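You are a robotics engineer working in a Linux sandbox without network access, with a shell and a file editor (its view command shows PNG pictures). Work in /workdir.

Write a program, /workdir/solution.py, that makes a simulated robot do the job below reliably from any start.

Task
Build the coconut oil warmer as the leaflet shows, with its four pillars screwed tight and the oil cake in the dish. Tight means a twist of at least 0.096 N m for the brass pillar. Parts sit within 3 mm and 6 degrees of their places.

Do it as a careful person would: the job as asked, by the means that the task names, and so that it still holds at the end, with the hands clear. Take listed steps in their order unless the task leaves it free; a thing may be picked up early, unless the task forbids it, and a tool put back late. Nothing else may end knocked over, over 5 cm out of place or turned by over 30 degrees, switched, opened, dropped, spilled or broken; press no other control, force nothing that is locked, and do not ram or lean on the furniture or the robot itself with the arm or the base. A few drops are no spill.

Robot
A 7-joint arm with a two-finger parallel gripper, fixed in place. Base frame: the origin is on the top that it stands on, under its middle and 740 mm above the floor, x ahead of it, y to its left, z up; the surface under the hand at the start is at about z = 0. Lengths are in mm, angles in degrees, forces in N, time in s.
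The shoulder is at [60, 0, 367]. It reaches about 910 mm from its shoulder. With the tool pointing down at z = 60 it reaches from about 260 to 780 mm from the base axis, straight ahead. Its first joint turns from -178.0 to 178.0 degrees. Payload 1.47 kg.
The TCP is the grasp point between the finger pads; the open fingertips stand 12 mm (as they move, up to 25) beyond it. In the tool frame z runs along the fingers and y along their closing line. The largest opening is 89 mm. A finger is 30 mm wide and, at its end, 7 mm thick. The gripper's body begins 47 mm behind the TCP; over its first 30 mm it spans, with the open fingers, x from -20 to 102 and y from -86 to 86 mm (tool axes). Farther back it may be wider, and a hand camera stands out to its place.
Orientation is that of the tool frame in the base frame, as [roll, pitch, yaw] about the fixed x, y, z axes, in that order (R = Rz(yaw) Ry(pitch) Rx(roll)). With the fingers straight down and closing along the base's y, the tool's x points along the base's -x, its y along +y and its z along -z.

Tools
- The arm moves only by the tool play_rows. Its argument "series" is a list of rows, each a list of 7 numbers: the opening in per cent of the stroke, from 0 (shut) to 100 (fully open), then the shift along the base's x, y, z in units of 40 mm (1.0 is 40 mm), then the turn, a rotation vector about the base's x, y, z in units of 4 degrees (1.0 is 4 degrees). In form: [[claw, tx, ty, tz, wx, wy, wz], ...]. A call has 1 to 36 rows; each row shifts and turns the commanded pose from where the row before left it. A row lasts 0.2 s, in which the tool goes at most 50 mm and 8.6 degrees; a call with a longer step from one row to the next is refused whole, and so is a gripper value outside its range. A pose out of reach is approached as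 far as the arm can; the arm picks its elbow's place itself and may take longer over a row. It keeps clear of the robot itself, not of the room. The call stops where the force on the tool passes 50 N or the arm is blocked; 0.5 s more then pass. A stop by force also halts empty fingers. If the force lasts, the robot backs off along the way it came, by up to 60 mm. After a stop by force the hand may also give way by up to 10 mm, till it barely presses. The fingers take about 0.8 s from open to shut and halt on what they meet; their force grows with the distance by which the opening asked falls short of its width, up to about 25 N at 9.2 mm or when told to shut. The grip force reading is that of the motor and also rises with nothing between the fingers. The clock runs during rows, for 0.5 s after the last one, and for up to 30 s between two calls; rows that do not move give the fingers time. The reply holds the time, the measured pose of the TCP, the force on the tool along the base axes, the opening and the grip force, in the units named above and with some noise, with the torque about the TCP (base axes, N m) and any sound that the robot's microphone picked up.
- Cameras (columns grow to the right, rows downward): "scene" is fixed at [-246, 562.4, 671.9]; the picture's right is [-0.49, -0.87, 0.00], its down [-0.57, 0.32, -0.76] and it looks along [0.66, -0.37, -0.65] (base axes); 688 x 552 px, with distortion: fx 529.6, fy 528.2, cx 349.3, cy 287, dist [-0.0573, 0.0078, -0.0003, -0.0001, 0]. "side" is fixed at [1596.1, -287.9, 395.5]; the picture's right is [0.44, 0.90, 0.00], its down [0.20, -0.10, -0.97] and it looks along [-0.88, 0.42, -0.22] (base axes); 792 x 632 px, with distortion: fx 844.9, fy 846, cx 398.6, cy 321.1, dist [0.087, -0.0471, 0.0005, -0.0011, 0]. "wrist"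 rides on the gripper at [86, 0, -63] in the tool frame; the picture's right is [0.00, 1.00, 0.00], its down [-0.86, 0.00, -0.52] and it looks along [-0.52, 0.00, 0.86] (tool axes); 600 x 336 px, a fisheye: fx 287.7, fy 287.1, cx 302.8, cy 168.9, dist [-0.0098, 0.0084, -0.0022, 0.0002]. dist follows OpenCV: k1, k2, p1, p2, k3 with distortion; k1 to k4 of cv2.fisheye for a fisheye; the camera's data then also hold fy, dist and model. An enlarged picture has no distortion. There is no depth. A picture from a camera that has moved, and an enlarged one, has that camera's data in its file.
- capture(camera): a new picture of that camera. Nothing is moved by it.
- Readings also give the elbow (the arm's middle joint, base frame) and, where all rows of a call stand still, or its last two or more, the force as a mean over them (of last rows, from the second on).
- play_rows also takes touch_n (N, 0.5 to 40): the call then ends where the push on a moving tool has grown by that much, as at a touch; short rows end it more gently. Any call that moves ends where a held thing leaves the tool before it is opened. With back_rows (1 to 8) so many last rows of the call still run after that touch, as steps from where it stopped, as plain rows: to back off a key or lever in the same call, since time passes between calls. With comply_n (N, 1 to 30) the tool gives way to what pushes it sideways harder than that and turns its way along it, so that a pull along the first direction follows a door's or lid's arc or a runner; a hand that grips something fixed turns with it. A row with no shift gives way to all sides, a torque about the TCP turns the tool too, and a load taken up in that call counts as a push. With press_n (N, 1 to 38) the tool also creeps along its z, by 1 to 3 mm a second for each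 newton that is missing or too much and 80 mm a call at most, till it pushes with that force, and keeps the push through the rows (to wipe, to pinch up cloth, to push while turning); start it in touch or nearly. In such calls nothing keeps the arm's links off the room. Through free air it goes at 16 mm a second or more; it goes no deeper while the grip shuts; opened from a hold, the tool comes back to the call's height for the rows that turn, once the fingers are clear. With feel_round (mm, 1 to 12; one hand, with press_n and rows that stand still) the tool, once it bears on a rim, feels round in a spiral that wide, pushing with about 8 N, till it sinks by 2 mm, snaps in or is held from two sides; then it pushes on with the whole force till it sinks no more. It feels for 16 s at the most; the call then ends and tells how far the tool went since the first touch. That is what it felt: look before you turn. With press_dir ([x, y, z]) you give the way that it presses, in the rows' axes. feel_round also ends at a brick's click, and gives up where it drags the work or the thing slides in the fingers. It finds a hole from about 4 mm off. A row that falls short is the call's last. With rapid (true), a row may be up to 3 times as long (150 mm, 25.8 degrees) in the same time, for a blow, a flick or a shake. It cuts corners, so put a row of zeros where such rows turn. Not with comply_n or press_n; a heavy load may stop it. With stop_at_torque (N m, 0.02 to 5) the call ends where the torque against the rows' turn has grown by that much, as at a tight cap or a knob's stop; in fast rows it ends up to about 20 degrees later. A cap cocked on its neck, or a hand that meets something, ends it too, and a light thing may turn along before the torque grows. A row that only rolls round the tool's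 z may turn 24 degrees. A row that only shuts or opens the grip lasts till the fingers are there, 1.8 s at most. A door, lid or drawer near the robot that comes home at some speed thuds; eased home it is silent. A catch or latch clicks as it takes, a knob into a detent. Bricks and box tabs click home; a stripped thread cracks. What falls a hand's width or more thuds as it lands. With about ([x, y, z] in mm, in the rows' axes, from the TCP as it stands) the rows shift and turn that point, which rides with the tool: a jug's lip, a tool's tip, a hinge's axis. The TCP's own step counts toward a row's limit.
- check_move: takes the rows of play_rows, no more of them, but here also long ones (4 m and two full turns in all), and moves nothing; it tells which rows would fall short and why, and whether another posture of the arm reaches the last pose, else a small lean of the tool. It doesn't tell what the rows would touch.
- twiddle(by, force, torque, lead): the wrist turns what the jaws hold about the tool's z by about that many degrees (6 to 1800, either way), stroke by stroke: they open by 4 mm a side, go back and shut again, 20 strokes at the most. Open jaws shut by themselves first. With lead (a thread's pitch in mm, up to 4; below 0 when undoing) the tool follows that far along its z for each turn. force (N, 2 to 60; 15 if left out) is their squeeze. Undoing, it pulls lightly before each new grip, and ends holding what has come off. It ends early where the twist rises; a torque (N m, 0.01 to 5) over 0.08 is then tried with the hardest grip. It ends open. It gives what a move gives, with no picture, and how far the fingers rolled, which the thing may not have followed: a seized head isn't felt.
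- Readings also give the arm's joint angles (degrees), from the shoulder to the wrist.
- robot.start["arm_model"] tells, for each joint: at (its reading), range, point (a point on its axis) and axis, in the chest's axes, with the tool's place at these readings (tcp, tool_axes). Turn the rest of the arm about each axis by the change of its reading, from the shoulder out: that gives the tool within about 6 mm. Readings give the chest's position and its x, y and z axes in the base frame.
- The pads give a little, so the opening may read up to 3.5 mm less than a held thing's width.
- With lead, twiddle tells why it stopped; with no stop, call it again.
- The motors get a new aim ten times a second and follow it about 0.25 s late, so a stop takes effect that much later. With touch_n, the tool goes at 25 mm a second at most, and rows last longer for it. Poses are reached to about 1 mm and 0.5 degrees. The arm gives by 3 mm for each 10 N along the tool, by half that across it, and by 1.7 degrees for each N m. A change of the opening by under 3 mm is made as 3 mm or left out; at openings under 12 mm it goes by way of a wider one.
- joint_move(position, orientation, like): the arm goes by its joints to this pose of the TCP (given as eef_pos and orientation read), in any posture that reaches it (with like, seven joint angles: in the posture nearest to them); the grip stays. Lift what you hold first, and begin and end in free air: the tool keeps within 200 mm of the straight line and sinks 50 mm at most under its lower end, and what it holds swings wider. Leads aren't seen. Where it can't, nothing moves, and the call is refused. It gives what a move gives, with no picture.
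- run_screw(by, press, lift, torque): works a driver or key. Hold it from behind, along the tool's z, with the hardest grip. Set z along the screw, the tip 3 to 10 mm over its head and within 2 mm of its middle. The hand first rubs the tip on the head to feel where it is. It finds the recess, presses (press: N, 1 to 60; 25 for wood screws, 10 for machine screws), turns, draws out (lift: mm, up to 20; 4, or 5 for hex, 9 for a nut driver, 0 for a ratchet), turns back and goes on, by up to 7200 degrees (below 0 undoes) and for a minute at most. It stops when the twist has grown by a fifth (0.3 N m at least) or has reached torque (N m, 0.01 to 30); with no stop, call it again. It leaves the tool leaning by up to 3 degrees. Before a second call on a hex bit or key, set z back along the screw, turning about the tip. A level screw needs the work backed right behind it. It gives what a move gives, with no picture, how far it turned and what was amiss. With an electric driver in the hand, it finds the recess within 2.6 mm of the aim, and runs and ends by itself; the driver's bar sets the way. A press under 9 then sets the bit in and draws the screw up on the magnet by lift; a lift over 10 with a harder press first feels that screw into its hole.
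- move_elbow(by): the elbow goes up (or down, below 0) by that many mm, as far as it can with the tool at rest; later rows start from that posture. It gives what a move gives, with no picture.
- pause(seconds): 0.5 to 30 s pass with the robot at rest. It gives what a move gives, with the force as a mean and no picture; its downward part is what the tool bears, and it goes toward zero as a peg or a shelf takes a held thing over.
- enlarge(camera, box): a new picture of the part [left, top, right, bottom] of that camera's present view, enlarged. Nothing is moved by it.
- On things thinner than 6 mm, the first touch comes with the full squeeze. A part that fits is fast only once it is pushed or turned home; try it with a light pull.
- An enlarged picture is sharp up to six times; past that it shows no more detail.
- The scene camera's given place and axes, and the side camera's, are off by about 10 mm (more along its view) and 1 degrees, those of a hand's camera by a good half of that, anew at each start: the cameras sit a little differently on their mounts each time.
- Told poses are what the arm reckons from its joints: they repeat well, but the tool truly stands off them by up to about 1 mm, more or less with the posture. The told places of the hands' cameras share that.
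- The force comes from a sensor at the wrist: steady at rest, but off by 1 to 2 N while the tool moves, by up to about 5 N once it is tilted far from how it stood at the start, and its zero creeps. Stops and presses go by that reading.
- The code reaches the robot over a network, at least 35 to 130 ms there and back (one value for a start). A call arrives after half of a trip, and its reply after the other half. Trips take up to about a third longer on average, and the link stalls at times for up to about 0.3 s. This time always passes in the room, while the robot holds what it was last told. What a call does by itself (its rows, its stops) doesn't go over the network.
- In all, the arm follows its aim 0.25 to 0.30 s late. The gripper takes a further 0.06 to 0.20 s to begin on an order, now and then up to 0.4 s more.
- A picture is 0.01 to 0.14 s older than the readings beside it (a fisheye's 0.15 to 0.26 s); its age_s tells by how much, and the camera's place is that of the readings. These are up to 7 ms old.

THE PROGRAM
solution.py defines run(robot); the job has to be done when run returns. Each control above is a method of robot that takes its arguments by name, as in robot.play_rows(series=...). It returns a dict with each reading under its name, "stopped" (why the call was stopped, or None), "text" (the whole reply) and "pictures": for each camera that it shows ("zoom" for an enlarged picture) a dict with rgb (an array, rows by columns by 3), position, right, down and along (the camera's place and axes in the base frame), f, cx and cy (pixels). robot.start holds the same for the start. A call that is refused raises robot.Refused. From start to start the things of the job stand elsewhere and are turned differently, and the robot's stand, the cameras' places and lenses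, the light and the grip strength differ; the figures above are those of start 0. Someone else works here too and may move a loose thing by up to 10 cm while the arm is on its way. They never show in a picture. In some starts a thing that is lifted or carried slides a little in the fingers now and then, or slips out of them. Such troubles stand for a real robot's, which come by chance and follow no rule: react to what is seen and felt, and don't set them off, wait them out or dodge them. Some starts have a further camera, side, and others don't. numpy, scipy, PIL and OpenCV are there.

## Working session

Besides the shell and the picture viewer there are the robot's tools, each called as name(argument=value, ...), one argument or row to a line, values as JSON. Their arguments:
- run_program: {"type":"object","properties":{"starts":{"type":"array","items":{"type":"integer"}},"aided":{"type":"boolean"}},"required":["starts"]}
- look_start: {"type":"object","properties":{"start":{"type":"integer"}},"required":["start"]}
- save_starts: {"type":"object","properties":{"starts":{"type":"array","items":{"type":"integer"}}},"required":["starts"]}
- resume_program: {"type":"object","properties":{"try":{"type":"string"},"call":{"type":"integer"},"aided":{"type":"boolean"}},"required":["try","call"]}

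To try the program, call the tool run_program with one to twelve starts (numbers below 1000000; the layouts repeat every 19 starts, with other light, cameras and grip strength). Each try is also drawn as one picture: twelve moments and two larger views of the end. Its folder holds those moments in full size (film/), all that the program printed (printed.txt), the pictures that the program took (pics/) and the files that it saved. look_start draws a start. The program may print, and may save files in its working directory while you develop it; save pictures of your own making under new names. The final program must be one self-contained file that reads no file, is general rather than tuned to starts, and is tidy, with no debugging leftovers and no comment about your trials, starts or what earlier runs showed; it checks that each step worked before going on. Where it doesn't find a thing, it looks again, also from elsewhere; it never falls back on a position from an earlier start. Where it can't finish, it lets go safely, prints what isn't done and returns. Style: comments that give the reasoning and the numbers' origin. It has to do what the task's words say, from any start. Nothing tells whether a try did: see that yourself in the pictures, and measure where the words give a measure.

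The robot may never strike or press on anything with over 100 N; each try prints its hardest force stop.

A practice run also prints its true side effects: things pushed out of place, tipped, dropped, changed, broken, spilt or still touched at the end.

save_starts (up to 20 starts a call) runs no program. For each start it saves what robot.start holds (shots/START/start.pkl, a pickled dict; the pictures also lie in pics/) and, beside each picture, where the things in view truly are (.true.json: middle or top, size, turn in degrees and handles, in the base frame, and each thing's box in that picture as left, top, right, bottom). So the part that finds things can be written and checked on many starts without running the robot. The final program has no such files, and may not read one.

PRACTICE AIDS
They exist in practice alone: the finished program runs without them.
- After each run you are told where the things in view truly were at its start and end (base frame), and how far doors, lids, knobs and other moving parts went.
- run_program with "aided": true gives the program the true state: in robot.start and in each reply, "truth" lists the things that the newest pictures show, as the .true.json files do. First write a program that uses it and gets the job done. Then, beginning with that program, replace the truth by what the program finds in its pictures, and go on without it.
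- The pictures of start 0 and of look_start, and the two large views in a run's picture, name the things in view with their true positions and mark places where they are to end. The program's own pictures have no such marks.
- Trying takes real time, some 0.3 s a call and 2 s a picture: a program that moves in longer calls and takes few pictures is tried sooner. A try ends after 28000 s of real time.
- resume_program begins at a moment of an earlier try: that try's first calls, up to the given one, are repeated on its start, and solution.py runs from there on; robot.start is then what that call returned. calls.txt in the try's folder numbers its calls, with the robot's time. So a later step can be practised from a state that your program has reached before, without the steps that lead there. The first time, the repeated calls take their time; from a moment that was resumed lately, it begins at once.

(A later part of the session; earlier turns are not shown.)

View /workdir/v/scenes0.png

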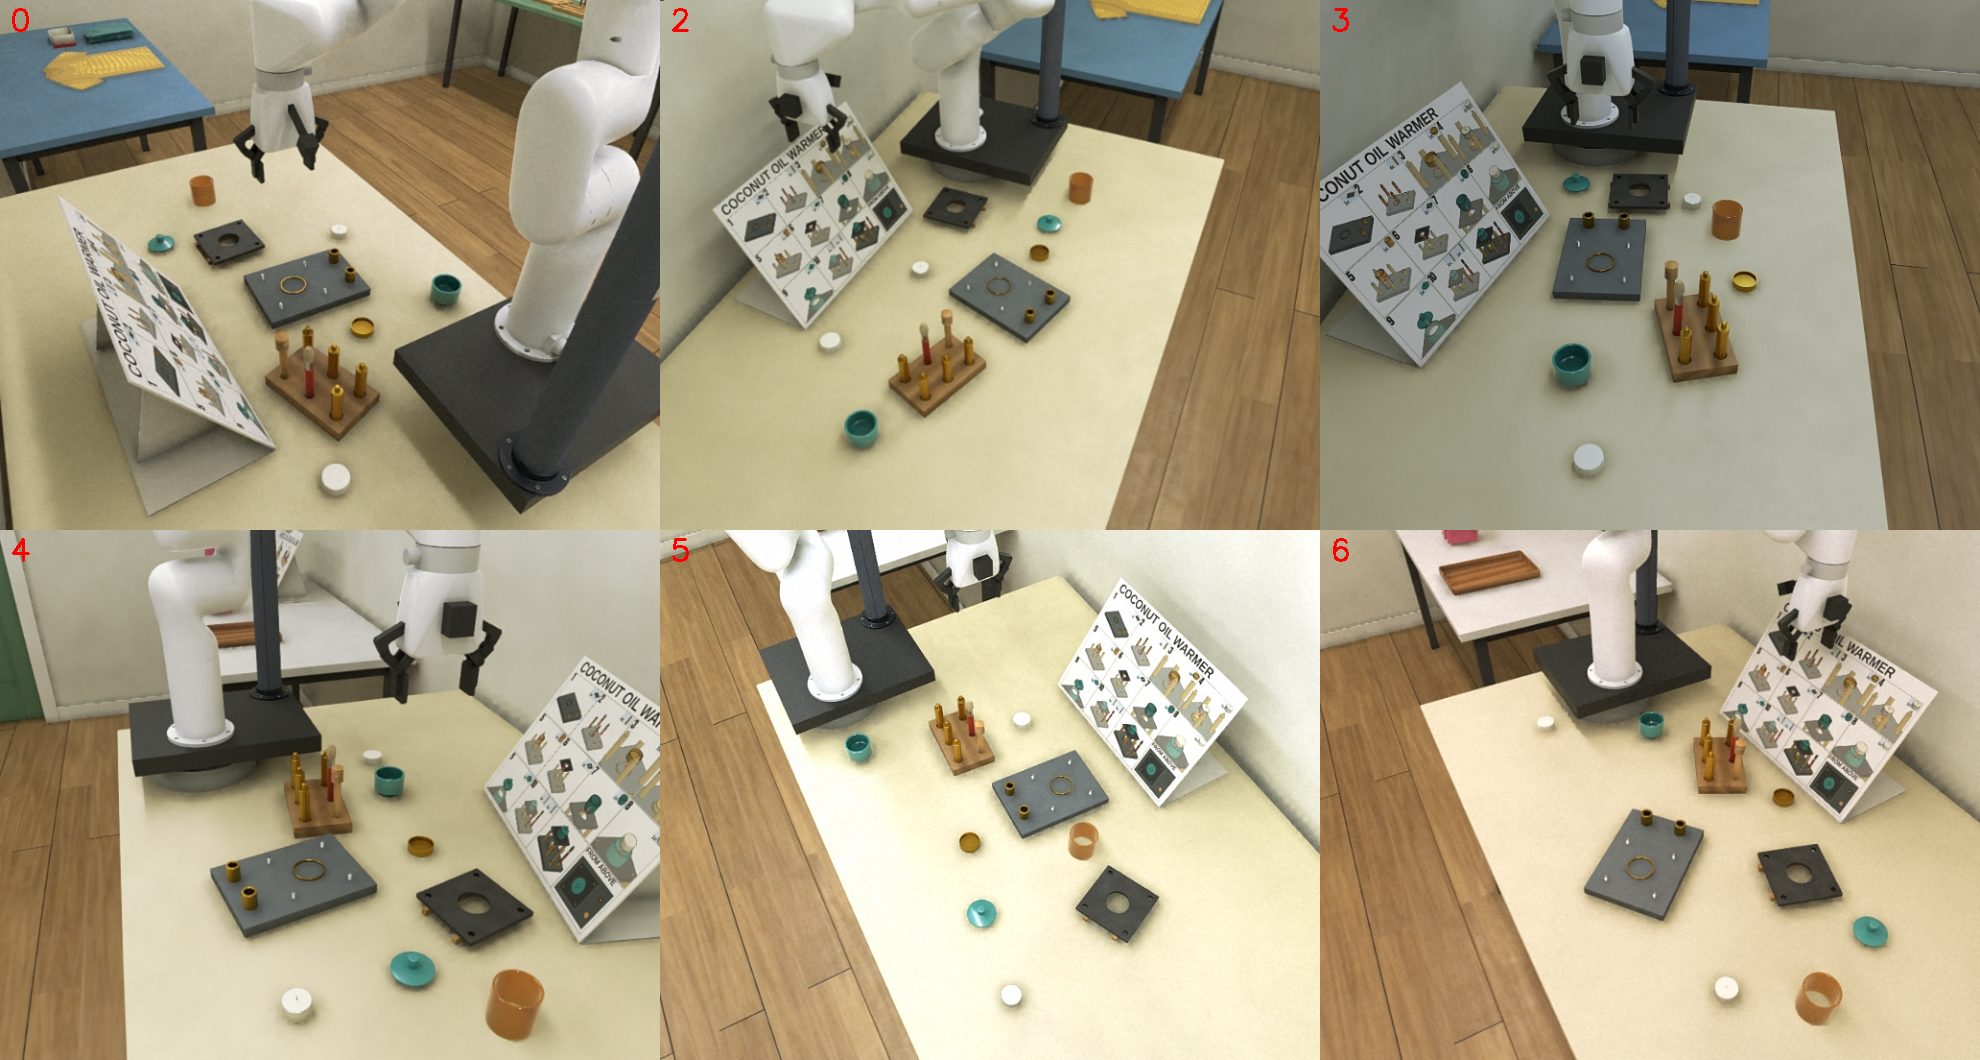

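View /workdir/v/scenes1.png

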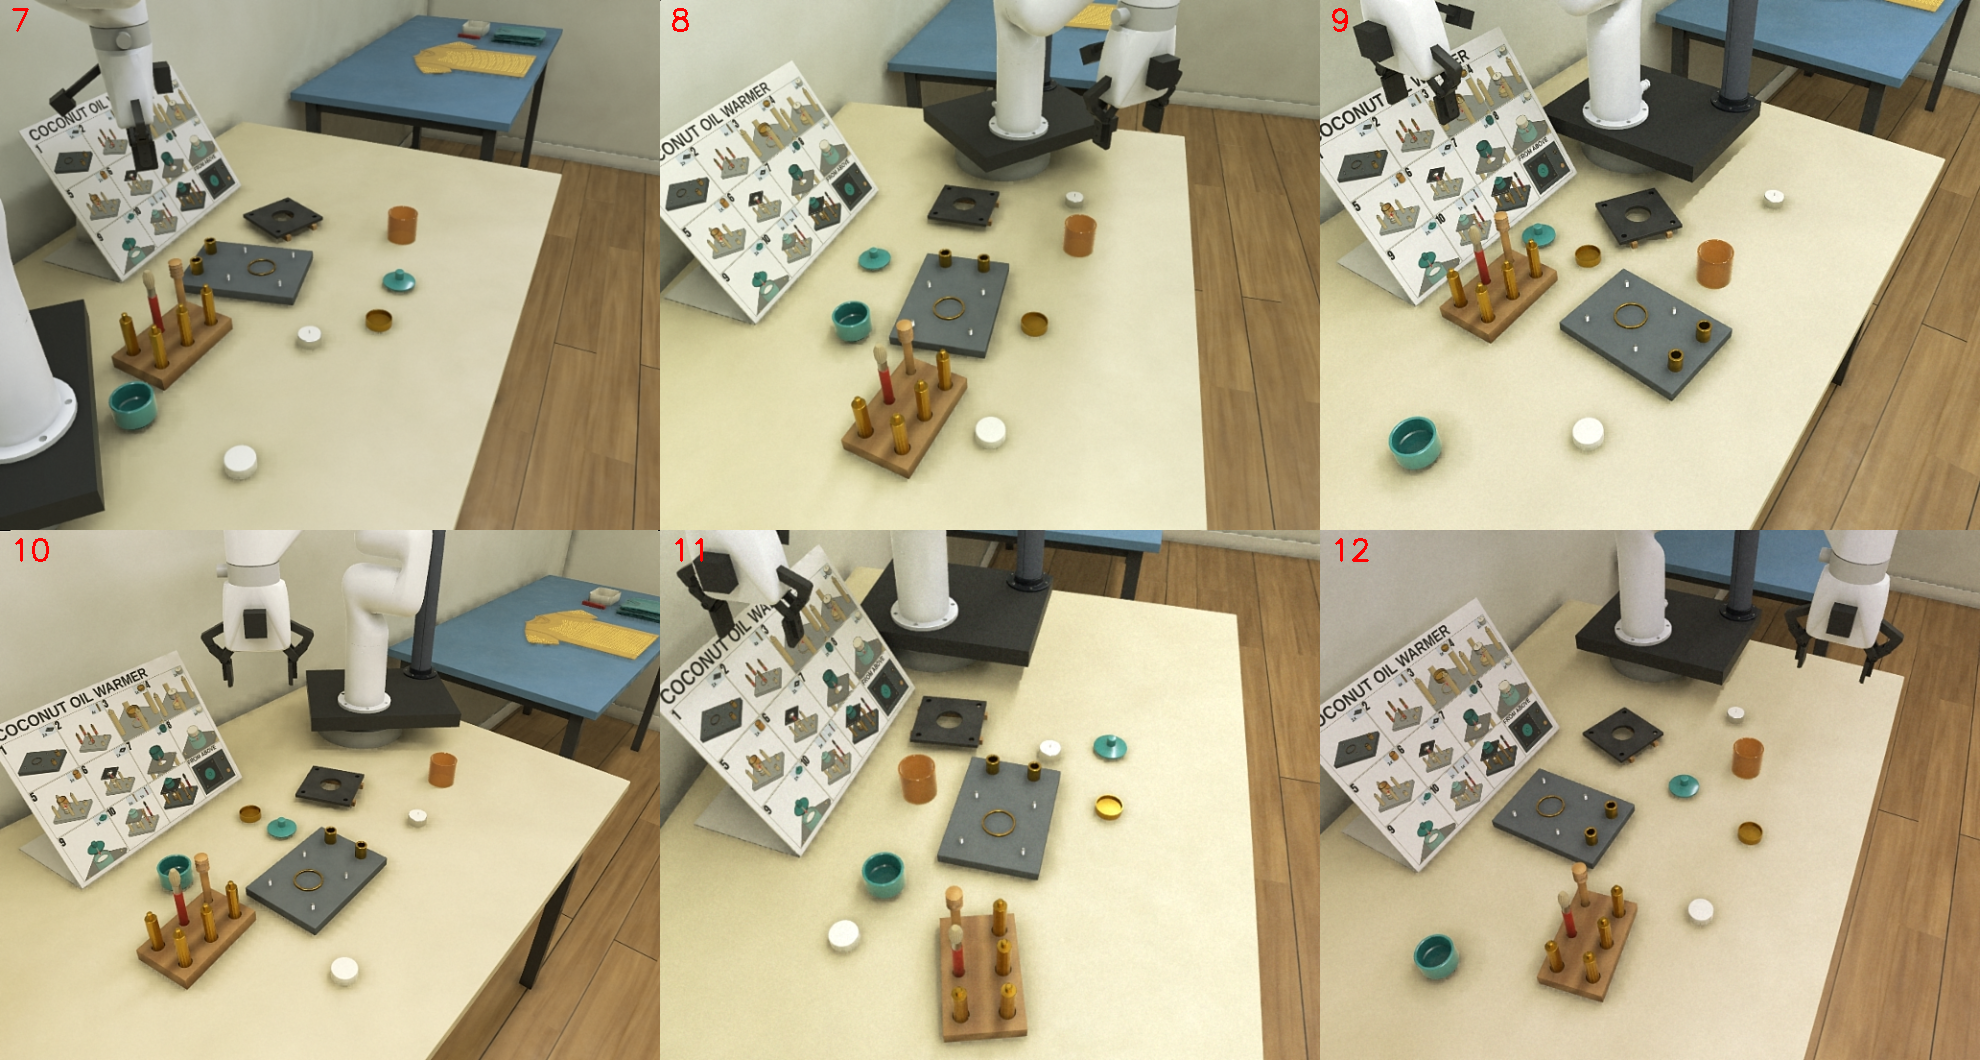

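View /workdir/v/scenes2.png

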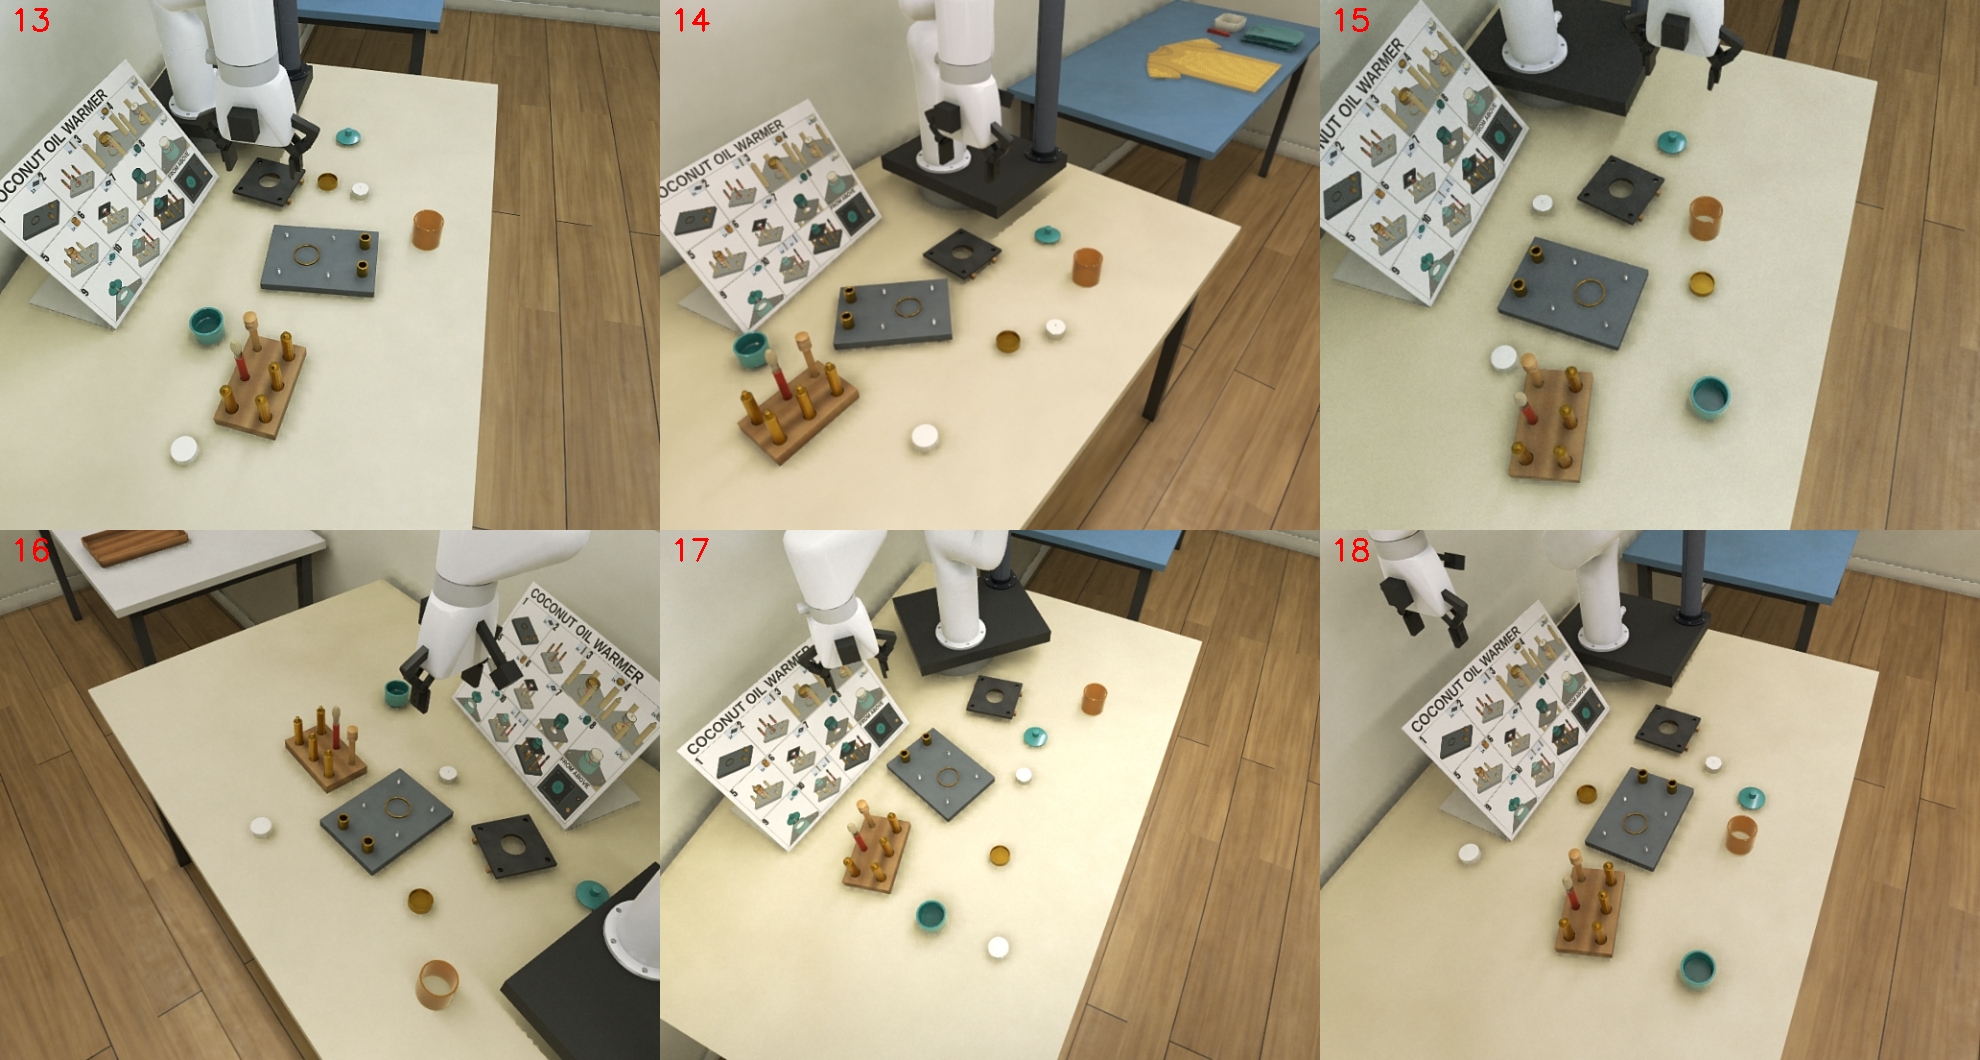

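```bash
cd /workdir; cat > solution.py <<'EOF'
import numpy as np, cv2
from scipy.spatial.transform import Rotation as Rot
def run(robot):
    r=robot.enlarge(camera='side',box=[395,185,625,395])
    print(r['text']); print({k:(v.shape if hasattr(v,'shape') and v.size>5 else v) for k,v in r['pictures']['zoom'].items()})
    # aim the wrist camera at the leaflet
    cam_t=np.array([86,0,-63.]); A=np.array([[0,1,0],[-.856,0,-.517],[-.517,0,.856]]).T
    c=np.array([336,500,140.]); n=np.array([0,-np.cos(.52),np.sin(.52)])
    along=-n; right=np.array([1.,0,0]); down=np.cross(along,right)
    R=np.stack([right,down,along],1)@A.T
    R=Rot.from_matrix(R)
    p=c+n*300-R.apply(cam_t)
    print(p,R.as_euler('xyz',degrees=True))
    r=robot.joint_move(position=list(p),orientation=list(R.as_euler('xyz',degrees=True)))
    print(r['text'])
    r=robot.capture(camera='wrist')
    for b in ([110,20,310,190],[290,20,490,190],[110,150,310,320],[290,150,490,320]):
        r=robot.enlarge(camera='wrist',box=b)
        print(r['text']); print({k:(v.shape if hasattr(v,'shape') and v.size>5 else v) for k,v in r['pictures']['zoom'].items()})
EOF
```

```text
(no output)
```

run_program(
  starts=[0],
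)

```text
start 0: the program ran to its end; ended at 3 s after 7 calls; force stops 0; side effects: none; picture: runs/002_start0/film.png
truly, at the start (base frame, mm): slate base middle [425.0, 219.0, 23.0], turned -92.0 degrees; candle cup middle [275.0, 182.0, 7.0], turned 93.0 degrees; tealight middle [553.0, 68.0, 9.0], turned 138.0 degrees; glass chimney middle [842.0, 289.0, 28.0], turned 140.0 degrees; top plate middle [632.0, 302.0, 16.0], turned 3.0 degrees; teal dish middle [268.0, -6.0, 21.0], turned 129.0 degrees; coconut oil cake middle [43.0, 372.0, 9.0], turned -141.0 degrees; teal lid middle [707.0, 434.0, 15.0], turned -36.0 degrees; round brush middle [180.0, 341.0, 69.0], turned 19.0 degrees; oil dipper middle [233.0, 359.0, 63.0], turned 19.0 degrees; brass pillar middle [144.0, 270.0, 50.0], turned 19.0 degrees; brass pillar middle [197.0, 288.0, 50.0], turned 19.0 degrees; brass pillar middle [251.0, 306.0, 50.0], turned 19.0 degrees; brass pillar middle [127.0, 323.0, 50.0], turned 19.0 degrees; plate rest middle [632.0, 302.0, 6.0], turned 3.0 degrees; leaflet middle [336.0, 528.0, 133.0], turned 2.0 degrees
truly, at the end (base frame, mm): slate base middle [425.0, 219.0, 23.0], turned -92.0 degrees; candle cup middle [275.0, 182.0, 7.0], turned 93.0 degrees; tealight middle [553.0, 68.0, 9.0], turned 138.0 degrees; glass chimney middle [842.0, 289.0, 28.0], turned 140.0 degrees; top plate middle [632.0, 302.0, 16.0], turned 3.0 degrees; teal dish middle [268.0, -6.0, 21.0], turned 129.0 degrees; coconut oil cake middle [43.0, 372.0, 9.0], turned -141.0 degrees; teal lid middle [707.0, 434.0, 15.0], turned -36.0 degrees; round brush middle [180.0, 341.0, 69.0], turned 19.0 degrees; oil dipper middle [233.0, 359.0, 63.0], turned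 19.0 degrees; brass pillar middle [144.0, 270.0, 50.0], turned 19.0 degrees; brass pillar middle [197.0, 288.0, 50.0], turned 19.0 degrees; brass pillar middle [251.0, 306.0, 50.0], turned 19.0 degrees; brass pillar middle [127.0, 323.0, 50.0], turned 19.0 degrees; parts block middle [189.0, 314.0, 11.0], turned 19.0 degrees; leaflet middle [336.0, 528.0, 133.0], turned 2.0 degrees
3.02 times; it has an f, cx and cy of its own
{'position': array([1596.1, -287.9,  395.5]), 'right': array([0.4358, 0.9001, 0.    ]), 'down': array([ 0.2011, -0.0974, -0.9747]), 'along': array([-0.8773,  0.4248, -0.2234]), 'f': 2551.2, 'cx': 61.3, 'cy': 409.6, 'age_s': 0.046, 'rgb': (632, 792, 3)}
[336.         304.64371756 204.55742269] [ 6.80638702e-13 -8.86630062e+01 -9.00000000e+01]
t: 3.1
eef_pos: [335.8, 304.5, 204.3]
orientation: [0.6, -88.7, -90.5]
wrist_force: [-1.4, -0.8, 0.0]
torque: [0.01, 0.02, -0.17]
width: 88.8
gripper_force: 0.0
joint angles: [36.6, 27.5, -23.6, 150.7, 106.3, 100.6, -173.5]
elbow: [214.9, 88.9, 605.1]
chest position: [0.1, 0.2, 366.9]
chest axes: [[1.0, 0.0, 0.0], [0.0, 1.0, 0.0], [0.0, 0.0, 1.0]]
2.25 times; it has an f, cx and cy of its own
{'position': array([335.5, 239.4, 289.4]), 'right': array([1.e+00, 3.e-03, 4.e-04]), 'down': array([ 0.0018, -0.4969, -0.8678]), 'along': array([-0.0024,  0.8678, -0.4969]), 'f': 646.1, 'cx': 581.9, 'cy': 496.8, 'age_s': 0.191, 'rgb': (600, 600, 3)}
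2.28 times; it has an f, cx and cy of its own
{'position': array([335.5, 239.5, 289.4]), 'right': array([1.e+00, 3.e-03, 4.e-04]), 'down': array([ 0.0018, -0.4968, -0.8679]), 'along': array([-0.0024,  0.8679, -0.4968]), 'f': 657.3, 'cx': 32.0, 'cy': 497.7, 'age_s': 0.184, 'rgb': (600, 600, 3)}
2.24 times; it has an f, cx and cy of its own
{'position': array([335.5, 239.5, 289.4]), 'right': array([1.e+00, 3.e-03, 4.e-04]), 'down': array([ 0.0018, -0.4967, -0.8679]), 'along': array([-0.0024,  0.8679, -0.4967]), 'f': 643.5, 'cx': 582.0, 'cy': 96.4, 'age_s': 0.211, 'rgb': (600, 600, 3)}
2.28 times; it has an f, cx and cy of its own
{'position': array([335.5, 239.5, 289.4]), 'right': array([1.e+00, 3.e-03, 4.e-04]), 'down': array([ 0.0018, -0.4967, -0.8679]), 'along': array([-0.0024,  0.8679, -0.4967]), 'f': 655.0, 'cx': 32.0, 'cy': 95.3, 'age_s': 0.205, 'rgb': (600, 600, 3)}
```

```bash
cd /workdir; ls -R runs/002_start0; cat runs/002_start0/calls.txt; python3 -c "
import cv2,glob,numpy as np
f=sorted(glob.glob('runs/002_start0/pics/*zoom*.png')); print(f)
i=[cv2.imread(x) for x in f[1:]]
cv2.imwrite('v/leaf.png',cv2.resize(np.vstack([np.hstack(i[:2]),np.hstack(i[2:])]),None,fx=1.5,fy=1.5,interpolation=cv2.INTER_CUBIC))"
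```

```text
runs/002_start0:
calls.txt
film
film.png
pics
printed.txt
solution.py

runs/002_start0/film:
00_0s.png
01_0s.png
02_0s.png
03_0s.png
04_0s.png
05_0s.png
06_3s.png
07_3s.png
08_3s.png
09_3s.png
10_3s.png
11_3s.png

runs/002_start0/pics:
000_scene.json
000_scene.png
000_side.json
000_side.png
000_wrist.json
000_wrist.png
001_zoom.json
001_zoom.png
003_wrist.json
003_wrist.png
004_zoom.json
004_zoom.png
005_zoom.json
005_zoom.png
006_zoom.json
006_zoom.png
007_zoom.json
007_zoom.png
1 0.1 s enlarge
2 3.1 s joint_move
3 3.1 s capture
4 3.2 s enlarge
5 3.2 s enlarge
6 3.3 s enlarge
7 3.4 s enlarge
['runs/002_start0/pics/001_zoom.png', 'runs/002_start0/pics/004_zoom.png', 'runs/002_start0/pics/005_zoom.png', 'runs/002_start0/pics/006_zoom.png', 'runs/002_start0/pics/007_zoom.png']
```

View /workdir/v/leaf.png

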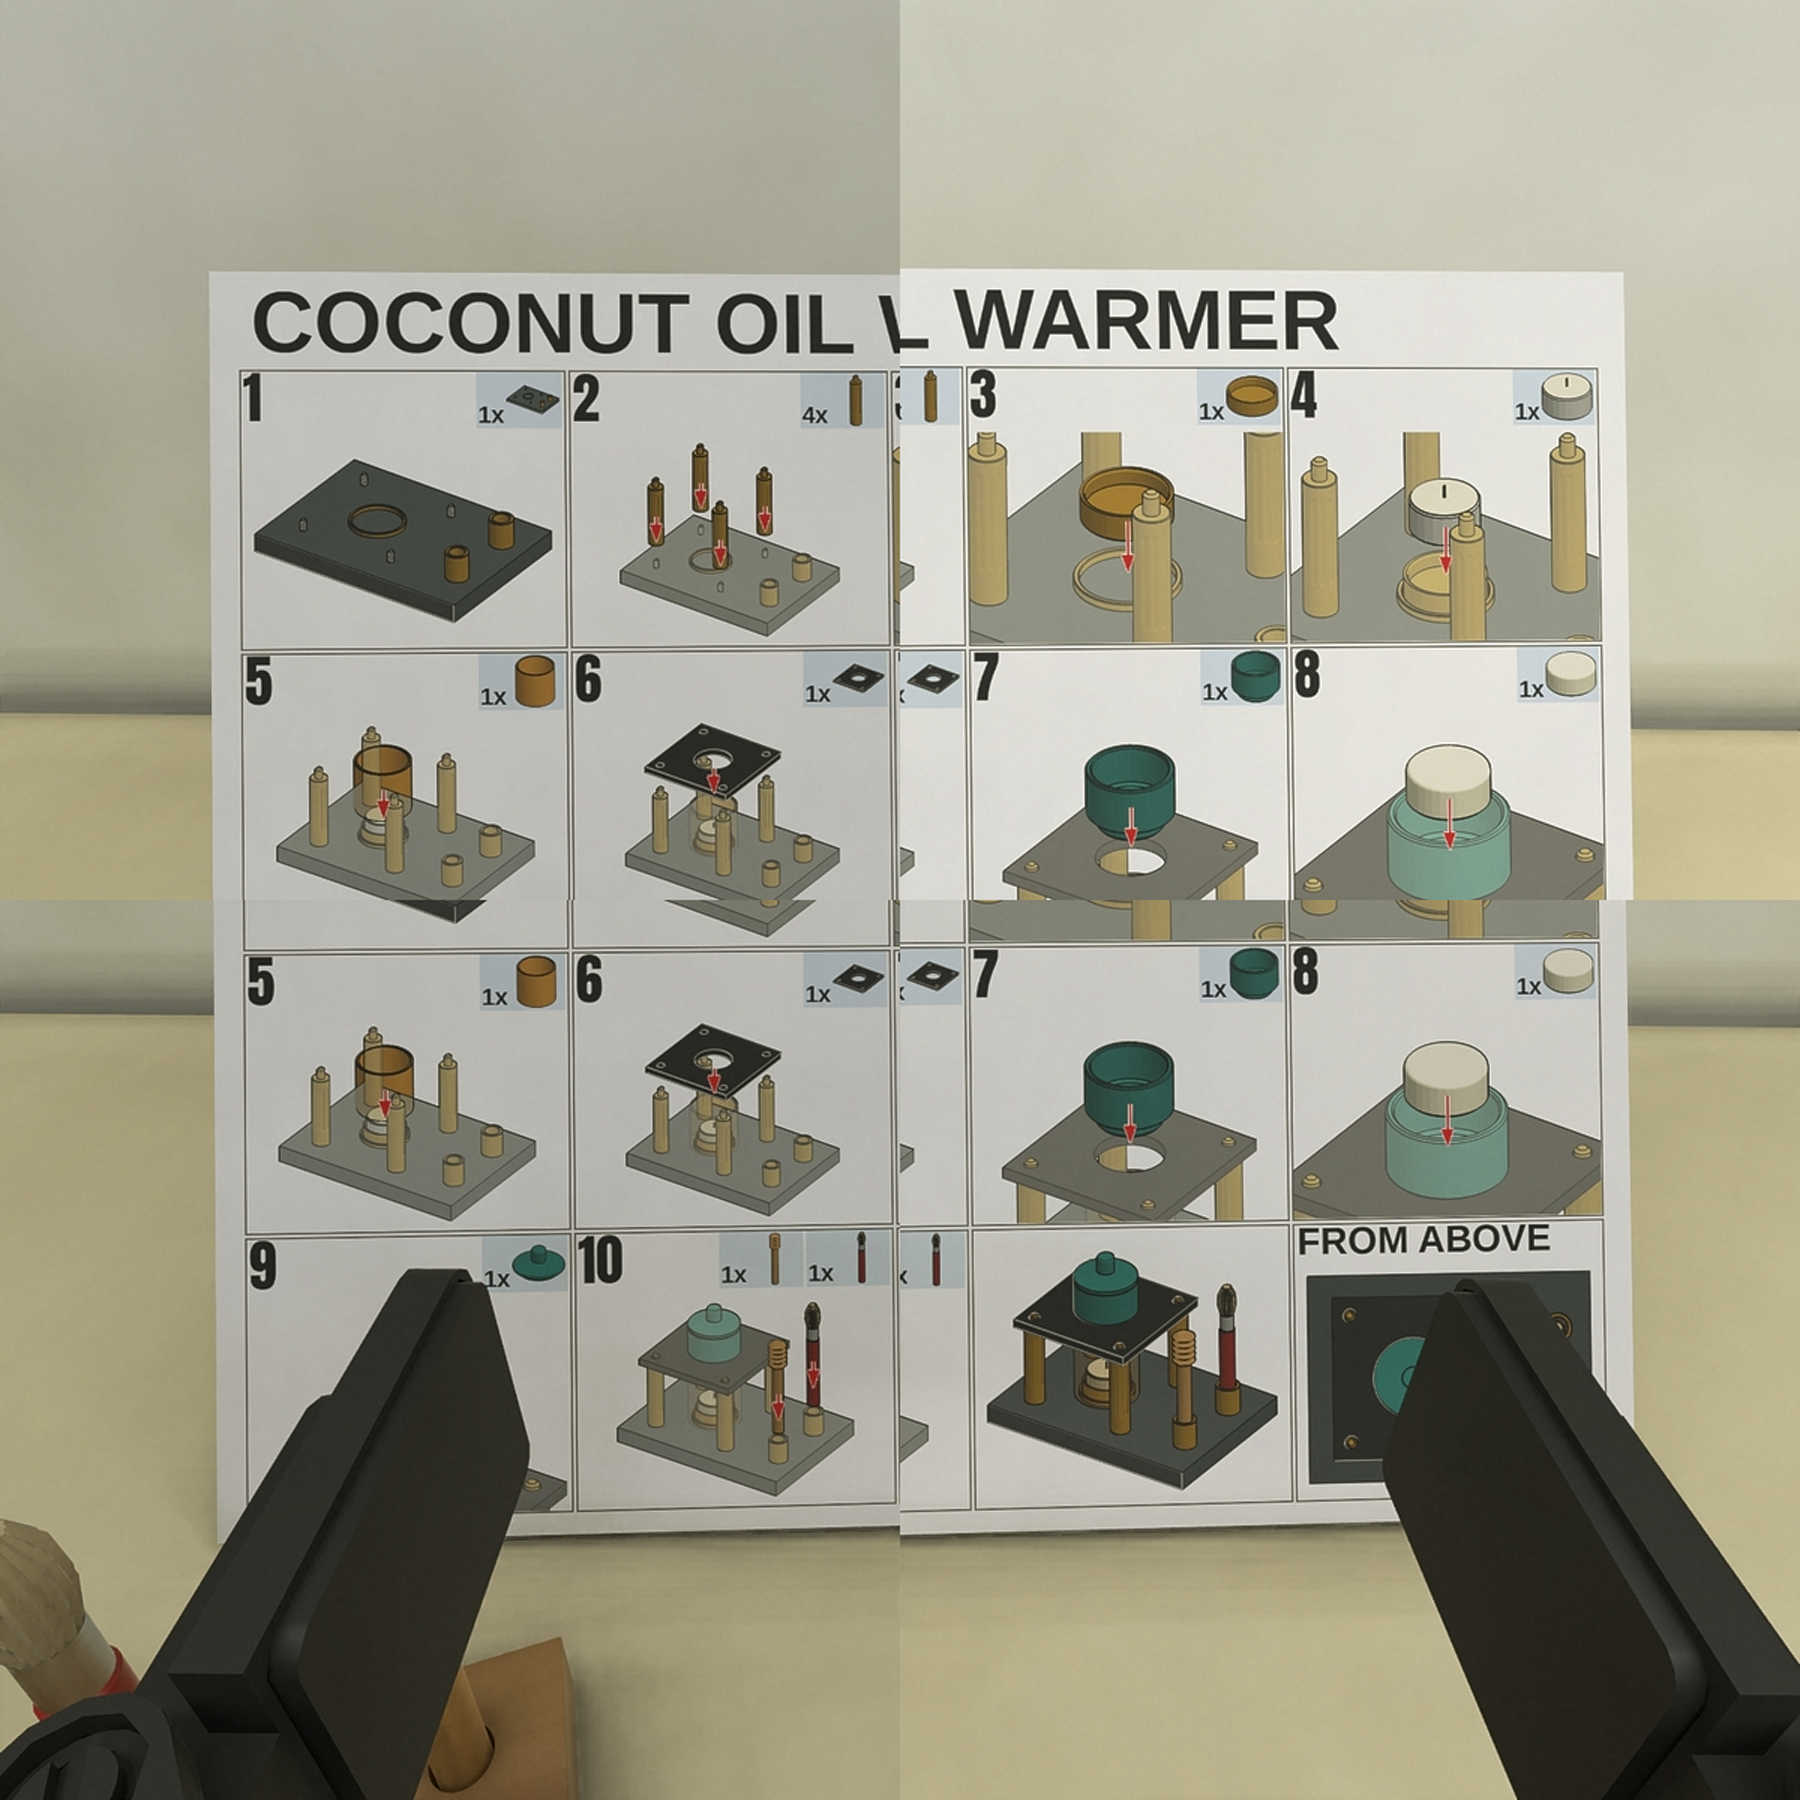

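View /workdir/runs/002_start0/film.png

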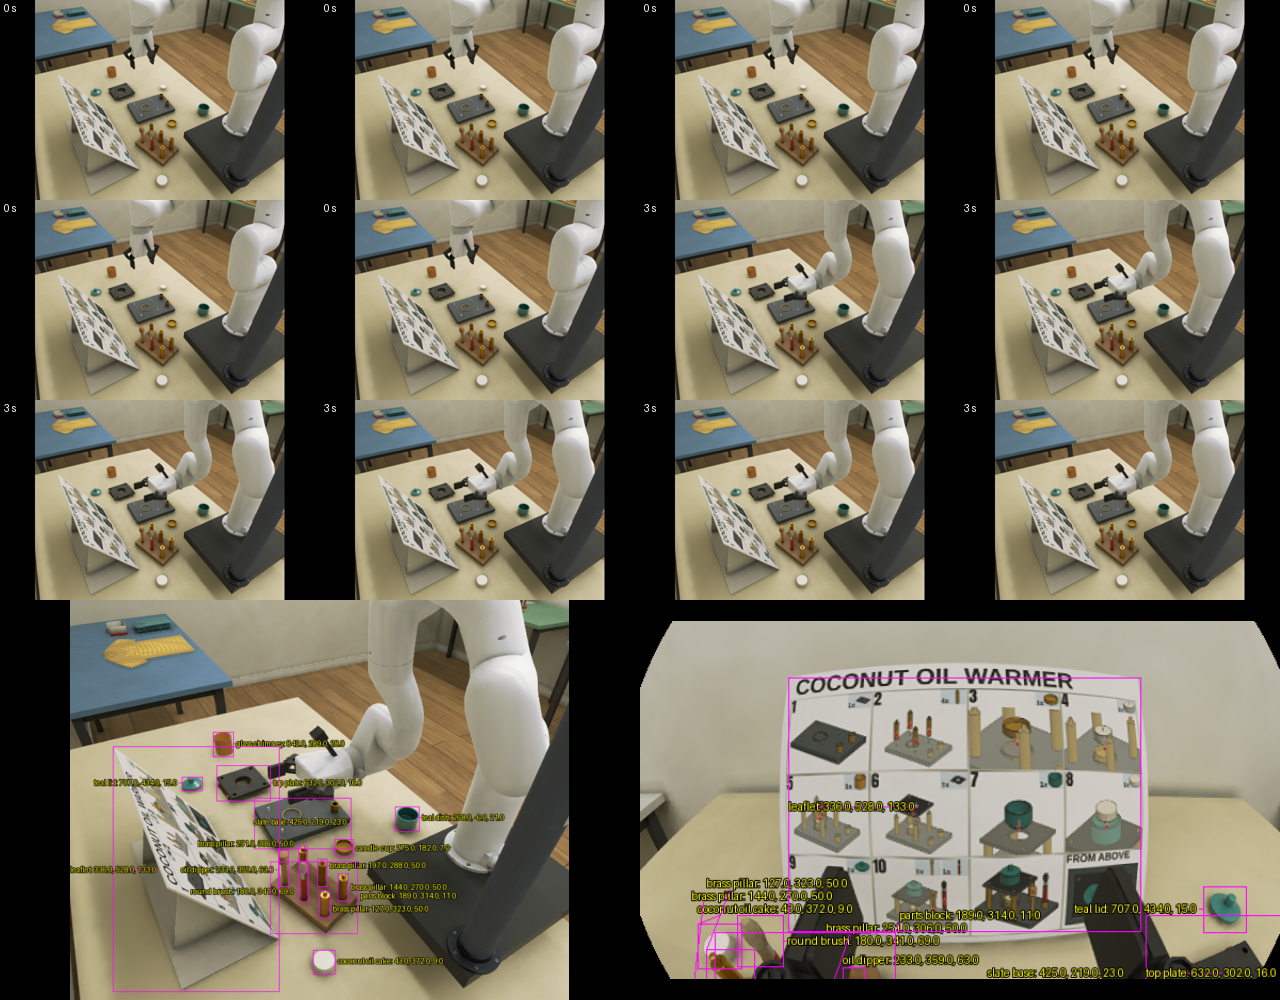

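look_start(
  start=3,
)

```text
t: 0.0
eef_pos: [357.7, 104.7, 259.5]
orientation: [179.9, 0.0, -180.0]
wrist_force: [0.0, 0.0, 0.0]
torque: [0.0, 0.0, 0.0]
width: 88.7
gripper_force: 0.0
joint angles: [67.5, -36.5, -46.3, 151.7, -30.0, 59.1, -136.0]
elbow: [39.9, -149.1, 624.0]
chest position: [0.0, -0.1, 366.9]
chest axes: [[1.0, 0.0, 0.0], [0.0, 1.0, 0.0], [0.0, 0.0, 1.0]]
pictures: runs/003_start3/pics/000_scene.png, runs/003_start3/pics/000_wrist.png, runs/003_start3/pics/000_side.png
```

```bash
cd /workdir; cat > kin0.py <<'EOF'
import pickle, numpy as np
from scipy.spatial.transform import Rotation as Rot
np.set_printoptions(precision=3,suppress=True,linewidth=150)
for s in (0,2,9):
    d=pickle.load(open(f'shots/{s}/start.pkl','rb')); m=d['arm_model']
    P=np.array(m['point']);A=np.array(m['axis']);q=np.radians(m['at'])
    R=np.eye(3);t=np.zeros(3)
    for i in range(7):
        p=R@P[i]+t;a=R@A[i]
        print(i,p,a)
        Q=Rot.from_rotvec(-q[i]*a/np.linalg.norm(a)).as_matrix()
        R=Q@R;t=Q@(t-p)+p
    print('tcp',R@np.array(m['tcp'])+t,'\n',(R@np.array(m['tool_axes']).T).T, m['range'])
EOF
python3 kin0.py
```

```text
0 [60.  0.  0.] [0. 0. 1.]
1 [60.  0.  0.] [0. 1. 0.]
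2 [ 60.045  -0.039 293.059] [ 0. -0.  1.]
3 [112.558   0.053 293.031] [-0.  1.  0.]
4 [ 35.089   0.02  635.545] [ 0. -0.  1.]
5 [ 35.089   0.02  635.545] [-0.  1. -0.]
6 [-40.854   0.01  732.585] [ 0. -0.  1.]
tcp [-40.821   0.016 882.385] 
 [[-1. -0.  0.]
 [ 0. -1. -0.]
 [ 0. -0.  1.]] [[-175.0, 175.0], [-116.0, 118.0], [-175.0, 175.0], [-3.0, 181.0], [-175.0, 175.0], [-95.0, 178.0], [-175.0, 175.0]]
0 [60.  0.  0.] [0. 0. 1.]
1 [60.  0.  0.] [-0.  1.  0.]
2 [ 60.055   0.041 293.047] [-0. -0.  1.]
3 [112.537   0.062 293.035] [-0.  1. -0.]
4 [ 35.041   0.107 635.55 ] [0. 0. 1.]
5 [ 35.041   0.107 635.55 ] [-0.  1. -0.]
6 [-40.914   0.085 732.545] [-0.  0.  1.]
tcp [-40.9     0.093 882.345] 
 [[-1. -0. -0.]
 [ 0. -1.  0.]
 [-0.  0.  1.]] [[-175.0, 175.0], [-116.0, 118.0], [-175.0, 175.0], [-3.0, 181.0], [-175.0, 175.0], [-95.0, 178.0], [-175.0, 175.0]]
0 [60.  0.  0.] [0. 0. 1.]
1 [60.  0.  0.] [0. 1. 0.]
2 [ 59.964   0.003 293.051] [0. 0. 1.]
3 [112.499  -0.058 293.07 ] [-0.  1. -0.]
4 [ 35.114   0.014 635.56 ] [0. 0. 1.]
5 [ 35.114   0.014 635.56 ] [-0.  1. -0.]
6 [-40.891  -0.097 732.565] [0. 0. 1.]
tcp [-40.941  -0.16  882.365] 
 [[-1. -0.  0.]
 [ 0. -1.  0.]
 [ 0.  0.  1.]] [[-175.0, 175.0], [-116.0, 118.0], [-175.0, 175.0], [-3.0, 181.0], [-175.0, 175.0], [-95.0, 178.0], [-175.0, 175.0]]
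```

```bash
cd /workdir; mkdir -p dev; cat > dev/lib0.py <<'EOF'
import numpy as np, cv2, time, pickle
from scipy.spatial.transform import Rotation as Rot
np.set_printoptions(precision=2,suppress=True,linewidth=150)
def tool_R(yaw, tilt=0., tilt_dir=0.):
    """yaw: heading of tool x (camera side); fingers lean by tilt toward heading tilt_dir"""
    R=Rot.from_euler('xyz',[180,0,yaw],degrees=True)
    a=np.radians(tilt_dir)
    return Rot.from_rotvec(np.radians(tilt)*np.array([np.sin(a),-np.cos(a),0]))*R
class Arm:
    def __init__(s,robot):
        s.r=robot; s.last=robot.start; s.claw=100
    @property
    def p(s): return np.array(s.last['eef_pos'])
    @property
    def R(s): return Rot.from_euler('xyz',s.last['orientation'],degrees=True)
    def call(s,name,show=True,**k):
        t=time.time(); r=getattr(s.r,name)(**k)
        if 'eef_pos' in r: s.last=r
        if show:
            txt=' | '.join(l for l in r['text'].split('\n') if not l.startswith(('chest','elbow')))
            print(f'[{name} {time.time()-t:.1f}s {list(r.get("pictures",{}))}]',txt)
        return r
    def rows(s,p,R=None,step=40,claw=None,n=None):
        if claw is not None: s.claw=claw
        d=np.array(p,float)-s.p; w=np.zeros(3) if R is None else np.degrees((R*s.R.inv()).as_rotvec())
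        n=n or int(max(1,np.ceil(np.linalg.norm(d)/step),np.ceil(np.linalg.norm(w)/8)))
        return [[s.claw,*(d/n/40).tolist(),*(w/n/4).tolist()]]*n
    def move(s,p,R=None,step=40,claw=None,show=True,**k):
        rows=s.rows(p,R,step,claw)
        for i in range(0,len(rows),36): r=s.call('play_rows',show,series=rows[i:i+36],**k)
        return r
    def grip(s,claw,n=1):
        s.claw=claw; return s.call('play_rows',series=[[claw,0,0,0,0,0,0]]*n)
    def jm(s,p,R,like=None):
        k={} if like is None else dict(like=like)
        return s.call('joint_move',position=[float(x) for x in p],orientation=R.as_euler('xyz',degrees=True).tolist(),**k)
    def zoom_at(s,cam,X,size):
        c=s.r.start['pictures'][cam] if cam!='wrist' else s.call('capture',False,camera='wrist')['pictures']['wrist']
        u=proj(c,np.array([X],float))[0]; d=np.linalg.norm(np.array(X)-c['position']); h=size/2*c['f']/d
        return s.call('enlarge',camera=cam,box=[float(u[0]-h),float(u[1]-h),float(u[0]+h),float(u[1]+h)])['pictures']['zoom']
def proj(c,X):
    v=(X-c['position'])@np.array([c['right'],c['down'],c['along']]).T
    x=v[:,:2]/v[:,2:]; r=np.linalg.norm(x,axis=1,keepdims=True)+1e-12
    if c.get('model')=='fisheye':
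        t=np.arctan(r);k=c['dist']; x=x/r*t*(1+k[0]*t**2+k[1]*t**4+k[2]*t**6+k[3]*t**8)
    elif 'dist' in c:
        k=c['dist']; x=x*(1+k[0]*r**2+k[1]*r**4)
    return x*[c['f'],c.get('fy',c['f'])]+[c['cx'],c['cy']]
EOF
cat > dev/e1.py <<'EOF'
def run(robot):
    a=Arm(robot)
    for X,sz in (([425,219,20],230),([189,314,60],200),([268,-6,20],110),([842,289,28],110),([707,434,15],110),([632,302,15],170),([553,68,9],110),([275,182,7],110)):
        a.zoom_at('side',X,sz)
    a.jm([520,0,200],tool_R(-26),like=[0,10,0,120,0,50,26])
    a.zoom_at('side',[520,0,300],330)
    a.grip(0)
    a.zoom_at('side',[520,0,260],200)
    a.grip(50)
    a.zoom_at('side',[520,0,260],200)
    a.grip(100)
    a.zoom_at('side',[520,0,260],200)
    a.move([520,0,200],tool_R(64))
    a.zoom_at('side',[520,0,300],330)
    a.grip(0)
    a.zoom_at('side',[520,0,260],200)
    a.move([520,0,200],tool_R(0),claw=100)
    for X,R in (([260,0,60],tool_R(0)),([230,0,30],tool_R(0)),([190,0,30],tool_R(0)),([190,0,30],tool_R(0,20,180)),([190,0,30],tool_R(0,35,180)),([780,0,30],tool_R(0)),([890,0,30],tool_R(0,35,0)),([890,0,30],tool_R(0,45,0))):
        print(X); a.call('check_move',series=a.rows(X,R,n=1))
    a.call('move_elbow',by=-20)
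    a.call('pause',seconds=0.5)
    print({k:type(v) for k,v in a.last.items()})
EOF
cat dev/lib0.py dev/e1.py > solution.py
```

```text
(no output)
```

run_program(
  starts=[0],
)

```text
start 0: the program ran to its end; ended at 20 s after 31 calls; force stops 0; side effects: none; picture: runs/004_start0/film.png
truly, at the start (base frame, mm): slate base middle [425.0, 219.0, 23.0], turned -92.0 degrees; candle cup middle [275.0, 182.0, 7.0], turned 93.0 degrees; tealight middle [553.0, 68.0, 9.0], turned 138.0 degrees; glass chimney middle [842.0, 289.0, 28.0], turned 140.0 degrees; top plate middle [632.0, 302.0, 16.0], turned 3.0 degrees; teal dish middle [268.0, -6.0, 21.0], turned 129.0 degrees; coconut oil cake middle [43.0, 372.0, 9.0], turned -141.0 degrees; teal lid middle [707.0, 434.0, 15.0], turned -36.0 degrees; round brush middle [180.0, 341.0, 69.0], turned 19.0 degrees; oil dipper middle [233.0, 359.0, 63.0], turned 19.0 degrees; brass pillar middle [144.0, 270.0, 50.0], turned 19.0 degrees; brass pillar middle [197.0, 288.0, 50.0], turned 19.0 degrees; brass pillar middle [251.0, 306.0, 50.0], turned 19.0 degrees; brass pillar middle [127.0, 323.0, 50.0], turned 19.0 degrees; plate rest middle [632.0, 302.0, 6.0], turned 3.0 degrees; leaflet middle [336.0, 528.0, 133.0], turned 2.0 degrees
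truly, at the end (base frame, mm): slate base middle [425.0, 219.0, 23.0], turned -92.0 degrees; candle cup middle [275.0, 182.0, 7.0], turned 93.0 degrees; tealight middle [553.0, 68.0, 9.0], turned 138.0 degrees; glass chimney middle [842.0, 289.0, 28.0], turned 140.0 degrees; top plate middle [632.0, 302.0, 16.0], turned 3.0 degrees; teal dish middle [268.0, -6.0, 21.0], turned 129.0 degrees; coconut oil cake middle [43.0, 372.0, 9.0], turned -141.0 degrees; teal lid middle [707.0, 434.0, 15.0], turned -36.0 degrees; round brush middle [180.0, 341.0, 69.0], turned 19.0 degrees; oil dipper middle [233.0, 359.0, 63.0], turned 19.0 degrees; brass pillar middle [144.0, 270.0, 50.0], turned 19.0 degrees; brass pillar middle [197.0, 288.0, 50.0], turned 19.0 degrees; brass pillar middle [251.0, 306.0, 50.0], turned 19.0 degrees; brass pillar middle [127.0, 323.0, 50.0], turned 19.0 degrees; plate rest middle [632.0, 302.0, 6.0], turned 3.0 degrees
, -0.9, 42.0, -63.6] | joints allow a turn about the tool's z of: [240.0, -110.0]
[enlarge 2.0s ['zoom']] 2.56 times; it has an f, cx and cy of its own
[play_rows 1.7s []] t: 14.6 | eef_pos: [520.0, 0.2, 199.4] | orientation: [180.0, -0.1, 64.2] | wrist_force: [0.1, -0.3, 0.1] | mean force: [0.0, -0.11, -0.12] | torque: [0.04, 0.01, 0.01] | width: 0.0 | gripper_force: 20.3 | joint angles: [-4.5, 8.9, 4.6, 129.1, -0.9, 42.0, -63.5] | joints allow a turn about the tool's z of: [240.0, -110.0]
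[enlarge 1.5s ['zoom']] 4.22 times; it has an f, cx and cy of its own
[play_rows 1.9s []] t: 17.0 | eef_pos: [520.0, 0.2, 200.9] | orientation: [-180.0, -0.1, 0.0] | wrist_force: [0.1, -0.2, -0.2] | torque: [0.04, 0.01, 0.0] | width: 88.8 | gripper_force: 0.1 | joint angles: [0.6, 8.6, -0.6, 129.1, 0.2, 42.2, -0.1] | joints allow a turn about the tool's z of: [180.0, -180.0]
[260, 0, 60]
[check_move 0.2s []] every row is in reach
[230, 0, 30]
[check_move 0.9s []] every row is in reach
[190, 0, 30]
[check_move 1.0s []] would fall short: row 1 (row 1: the arm would meet the robot's body; short by 12.0 mm and 0.0 degrees; no clear posture reaches the last pose from here; it does with the tool turned by [-11.0, 11.0, 0.0] degrees about the base axes)
[190, 0, 30]
[check_move 0.2s []] every row is in reach
[190, 0, 30]
[check_move 0.2s []] every row is in reach
[780, 0, 30]
[check_move 0.2s []] every row is in reach
[890, 0, 30]
[check_move 0.2s []] every row is in reach
[890, 0, 30]
[check_move 0.2s []] every row is in reach
[move_elbow 1.5s []] t: 19.3 | eef_pos: [520.1, -0.3, 201.0] | orientation: [-180.0, -0.2, 0.1] | wrist_force: [0.3, -0.6, -0.1] | torque: [0.08, 0.05, 0.0] | width: 88.8 | gripper_force: 0.1 | joint angles: [-63.9, 20.5, 65.6, 128.0, -26.3, 46.2, 19.1]
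[pause 1.6s []] t: 20.3 | eef_pos: [519.9, 0.0, 200.7] | orientation: [-180.0, -0.1, 0.1] | wrist_force: [0.2, -0.5, 0.2] | mean force: [0.23, -0.4, 0.17] | torque: [0.08, 0.03, -0.01] | width: 88.8 | gripper_force: 0.0 | joint angles: [-63.8, 20.5, 65.5, 128.0, -26.2, 46.2, 19.0]
{'stopped': <class 'NoneType'>, 'text': <class 'str'>, 't': <class 'float'>, 'eef_pos': <class 'list'>, 'orientation': <class 'list'>, 'wrist_force': <class 'list'>, 'mean force': <class 'list'>, 'torque': <class 'list'>, 'width': <class 'float'>, 'gripper_force': <class 'float'>, 'joint angles': <class 'list'>, 'elbow': <class 'list'>, 'chest position': <class 'list'>, 'chest axes': <class 'list'>, 'pictures': <class 'dict'>}
```

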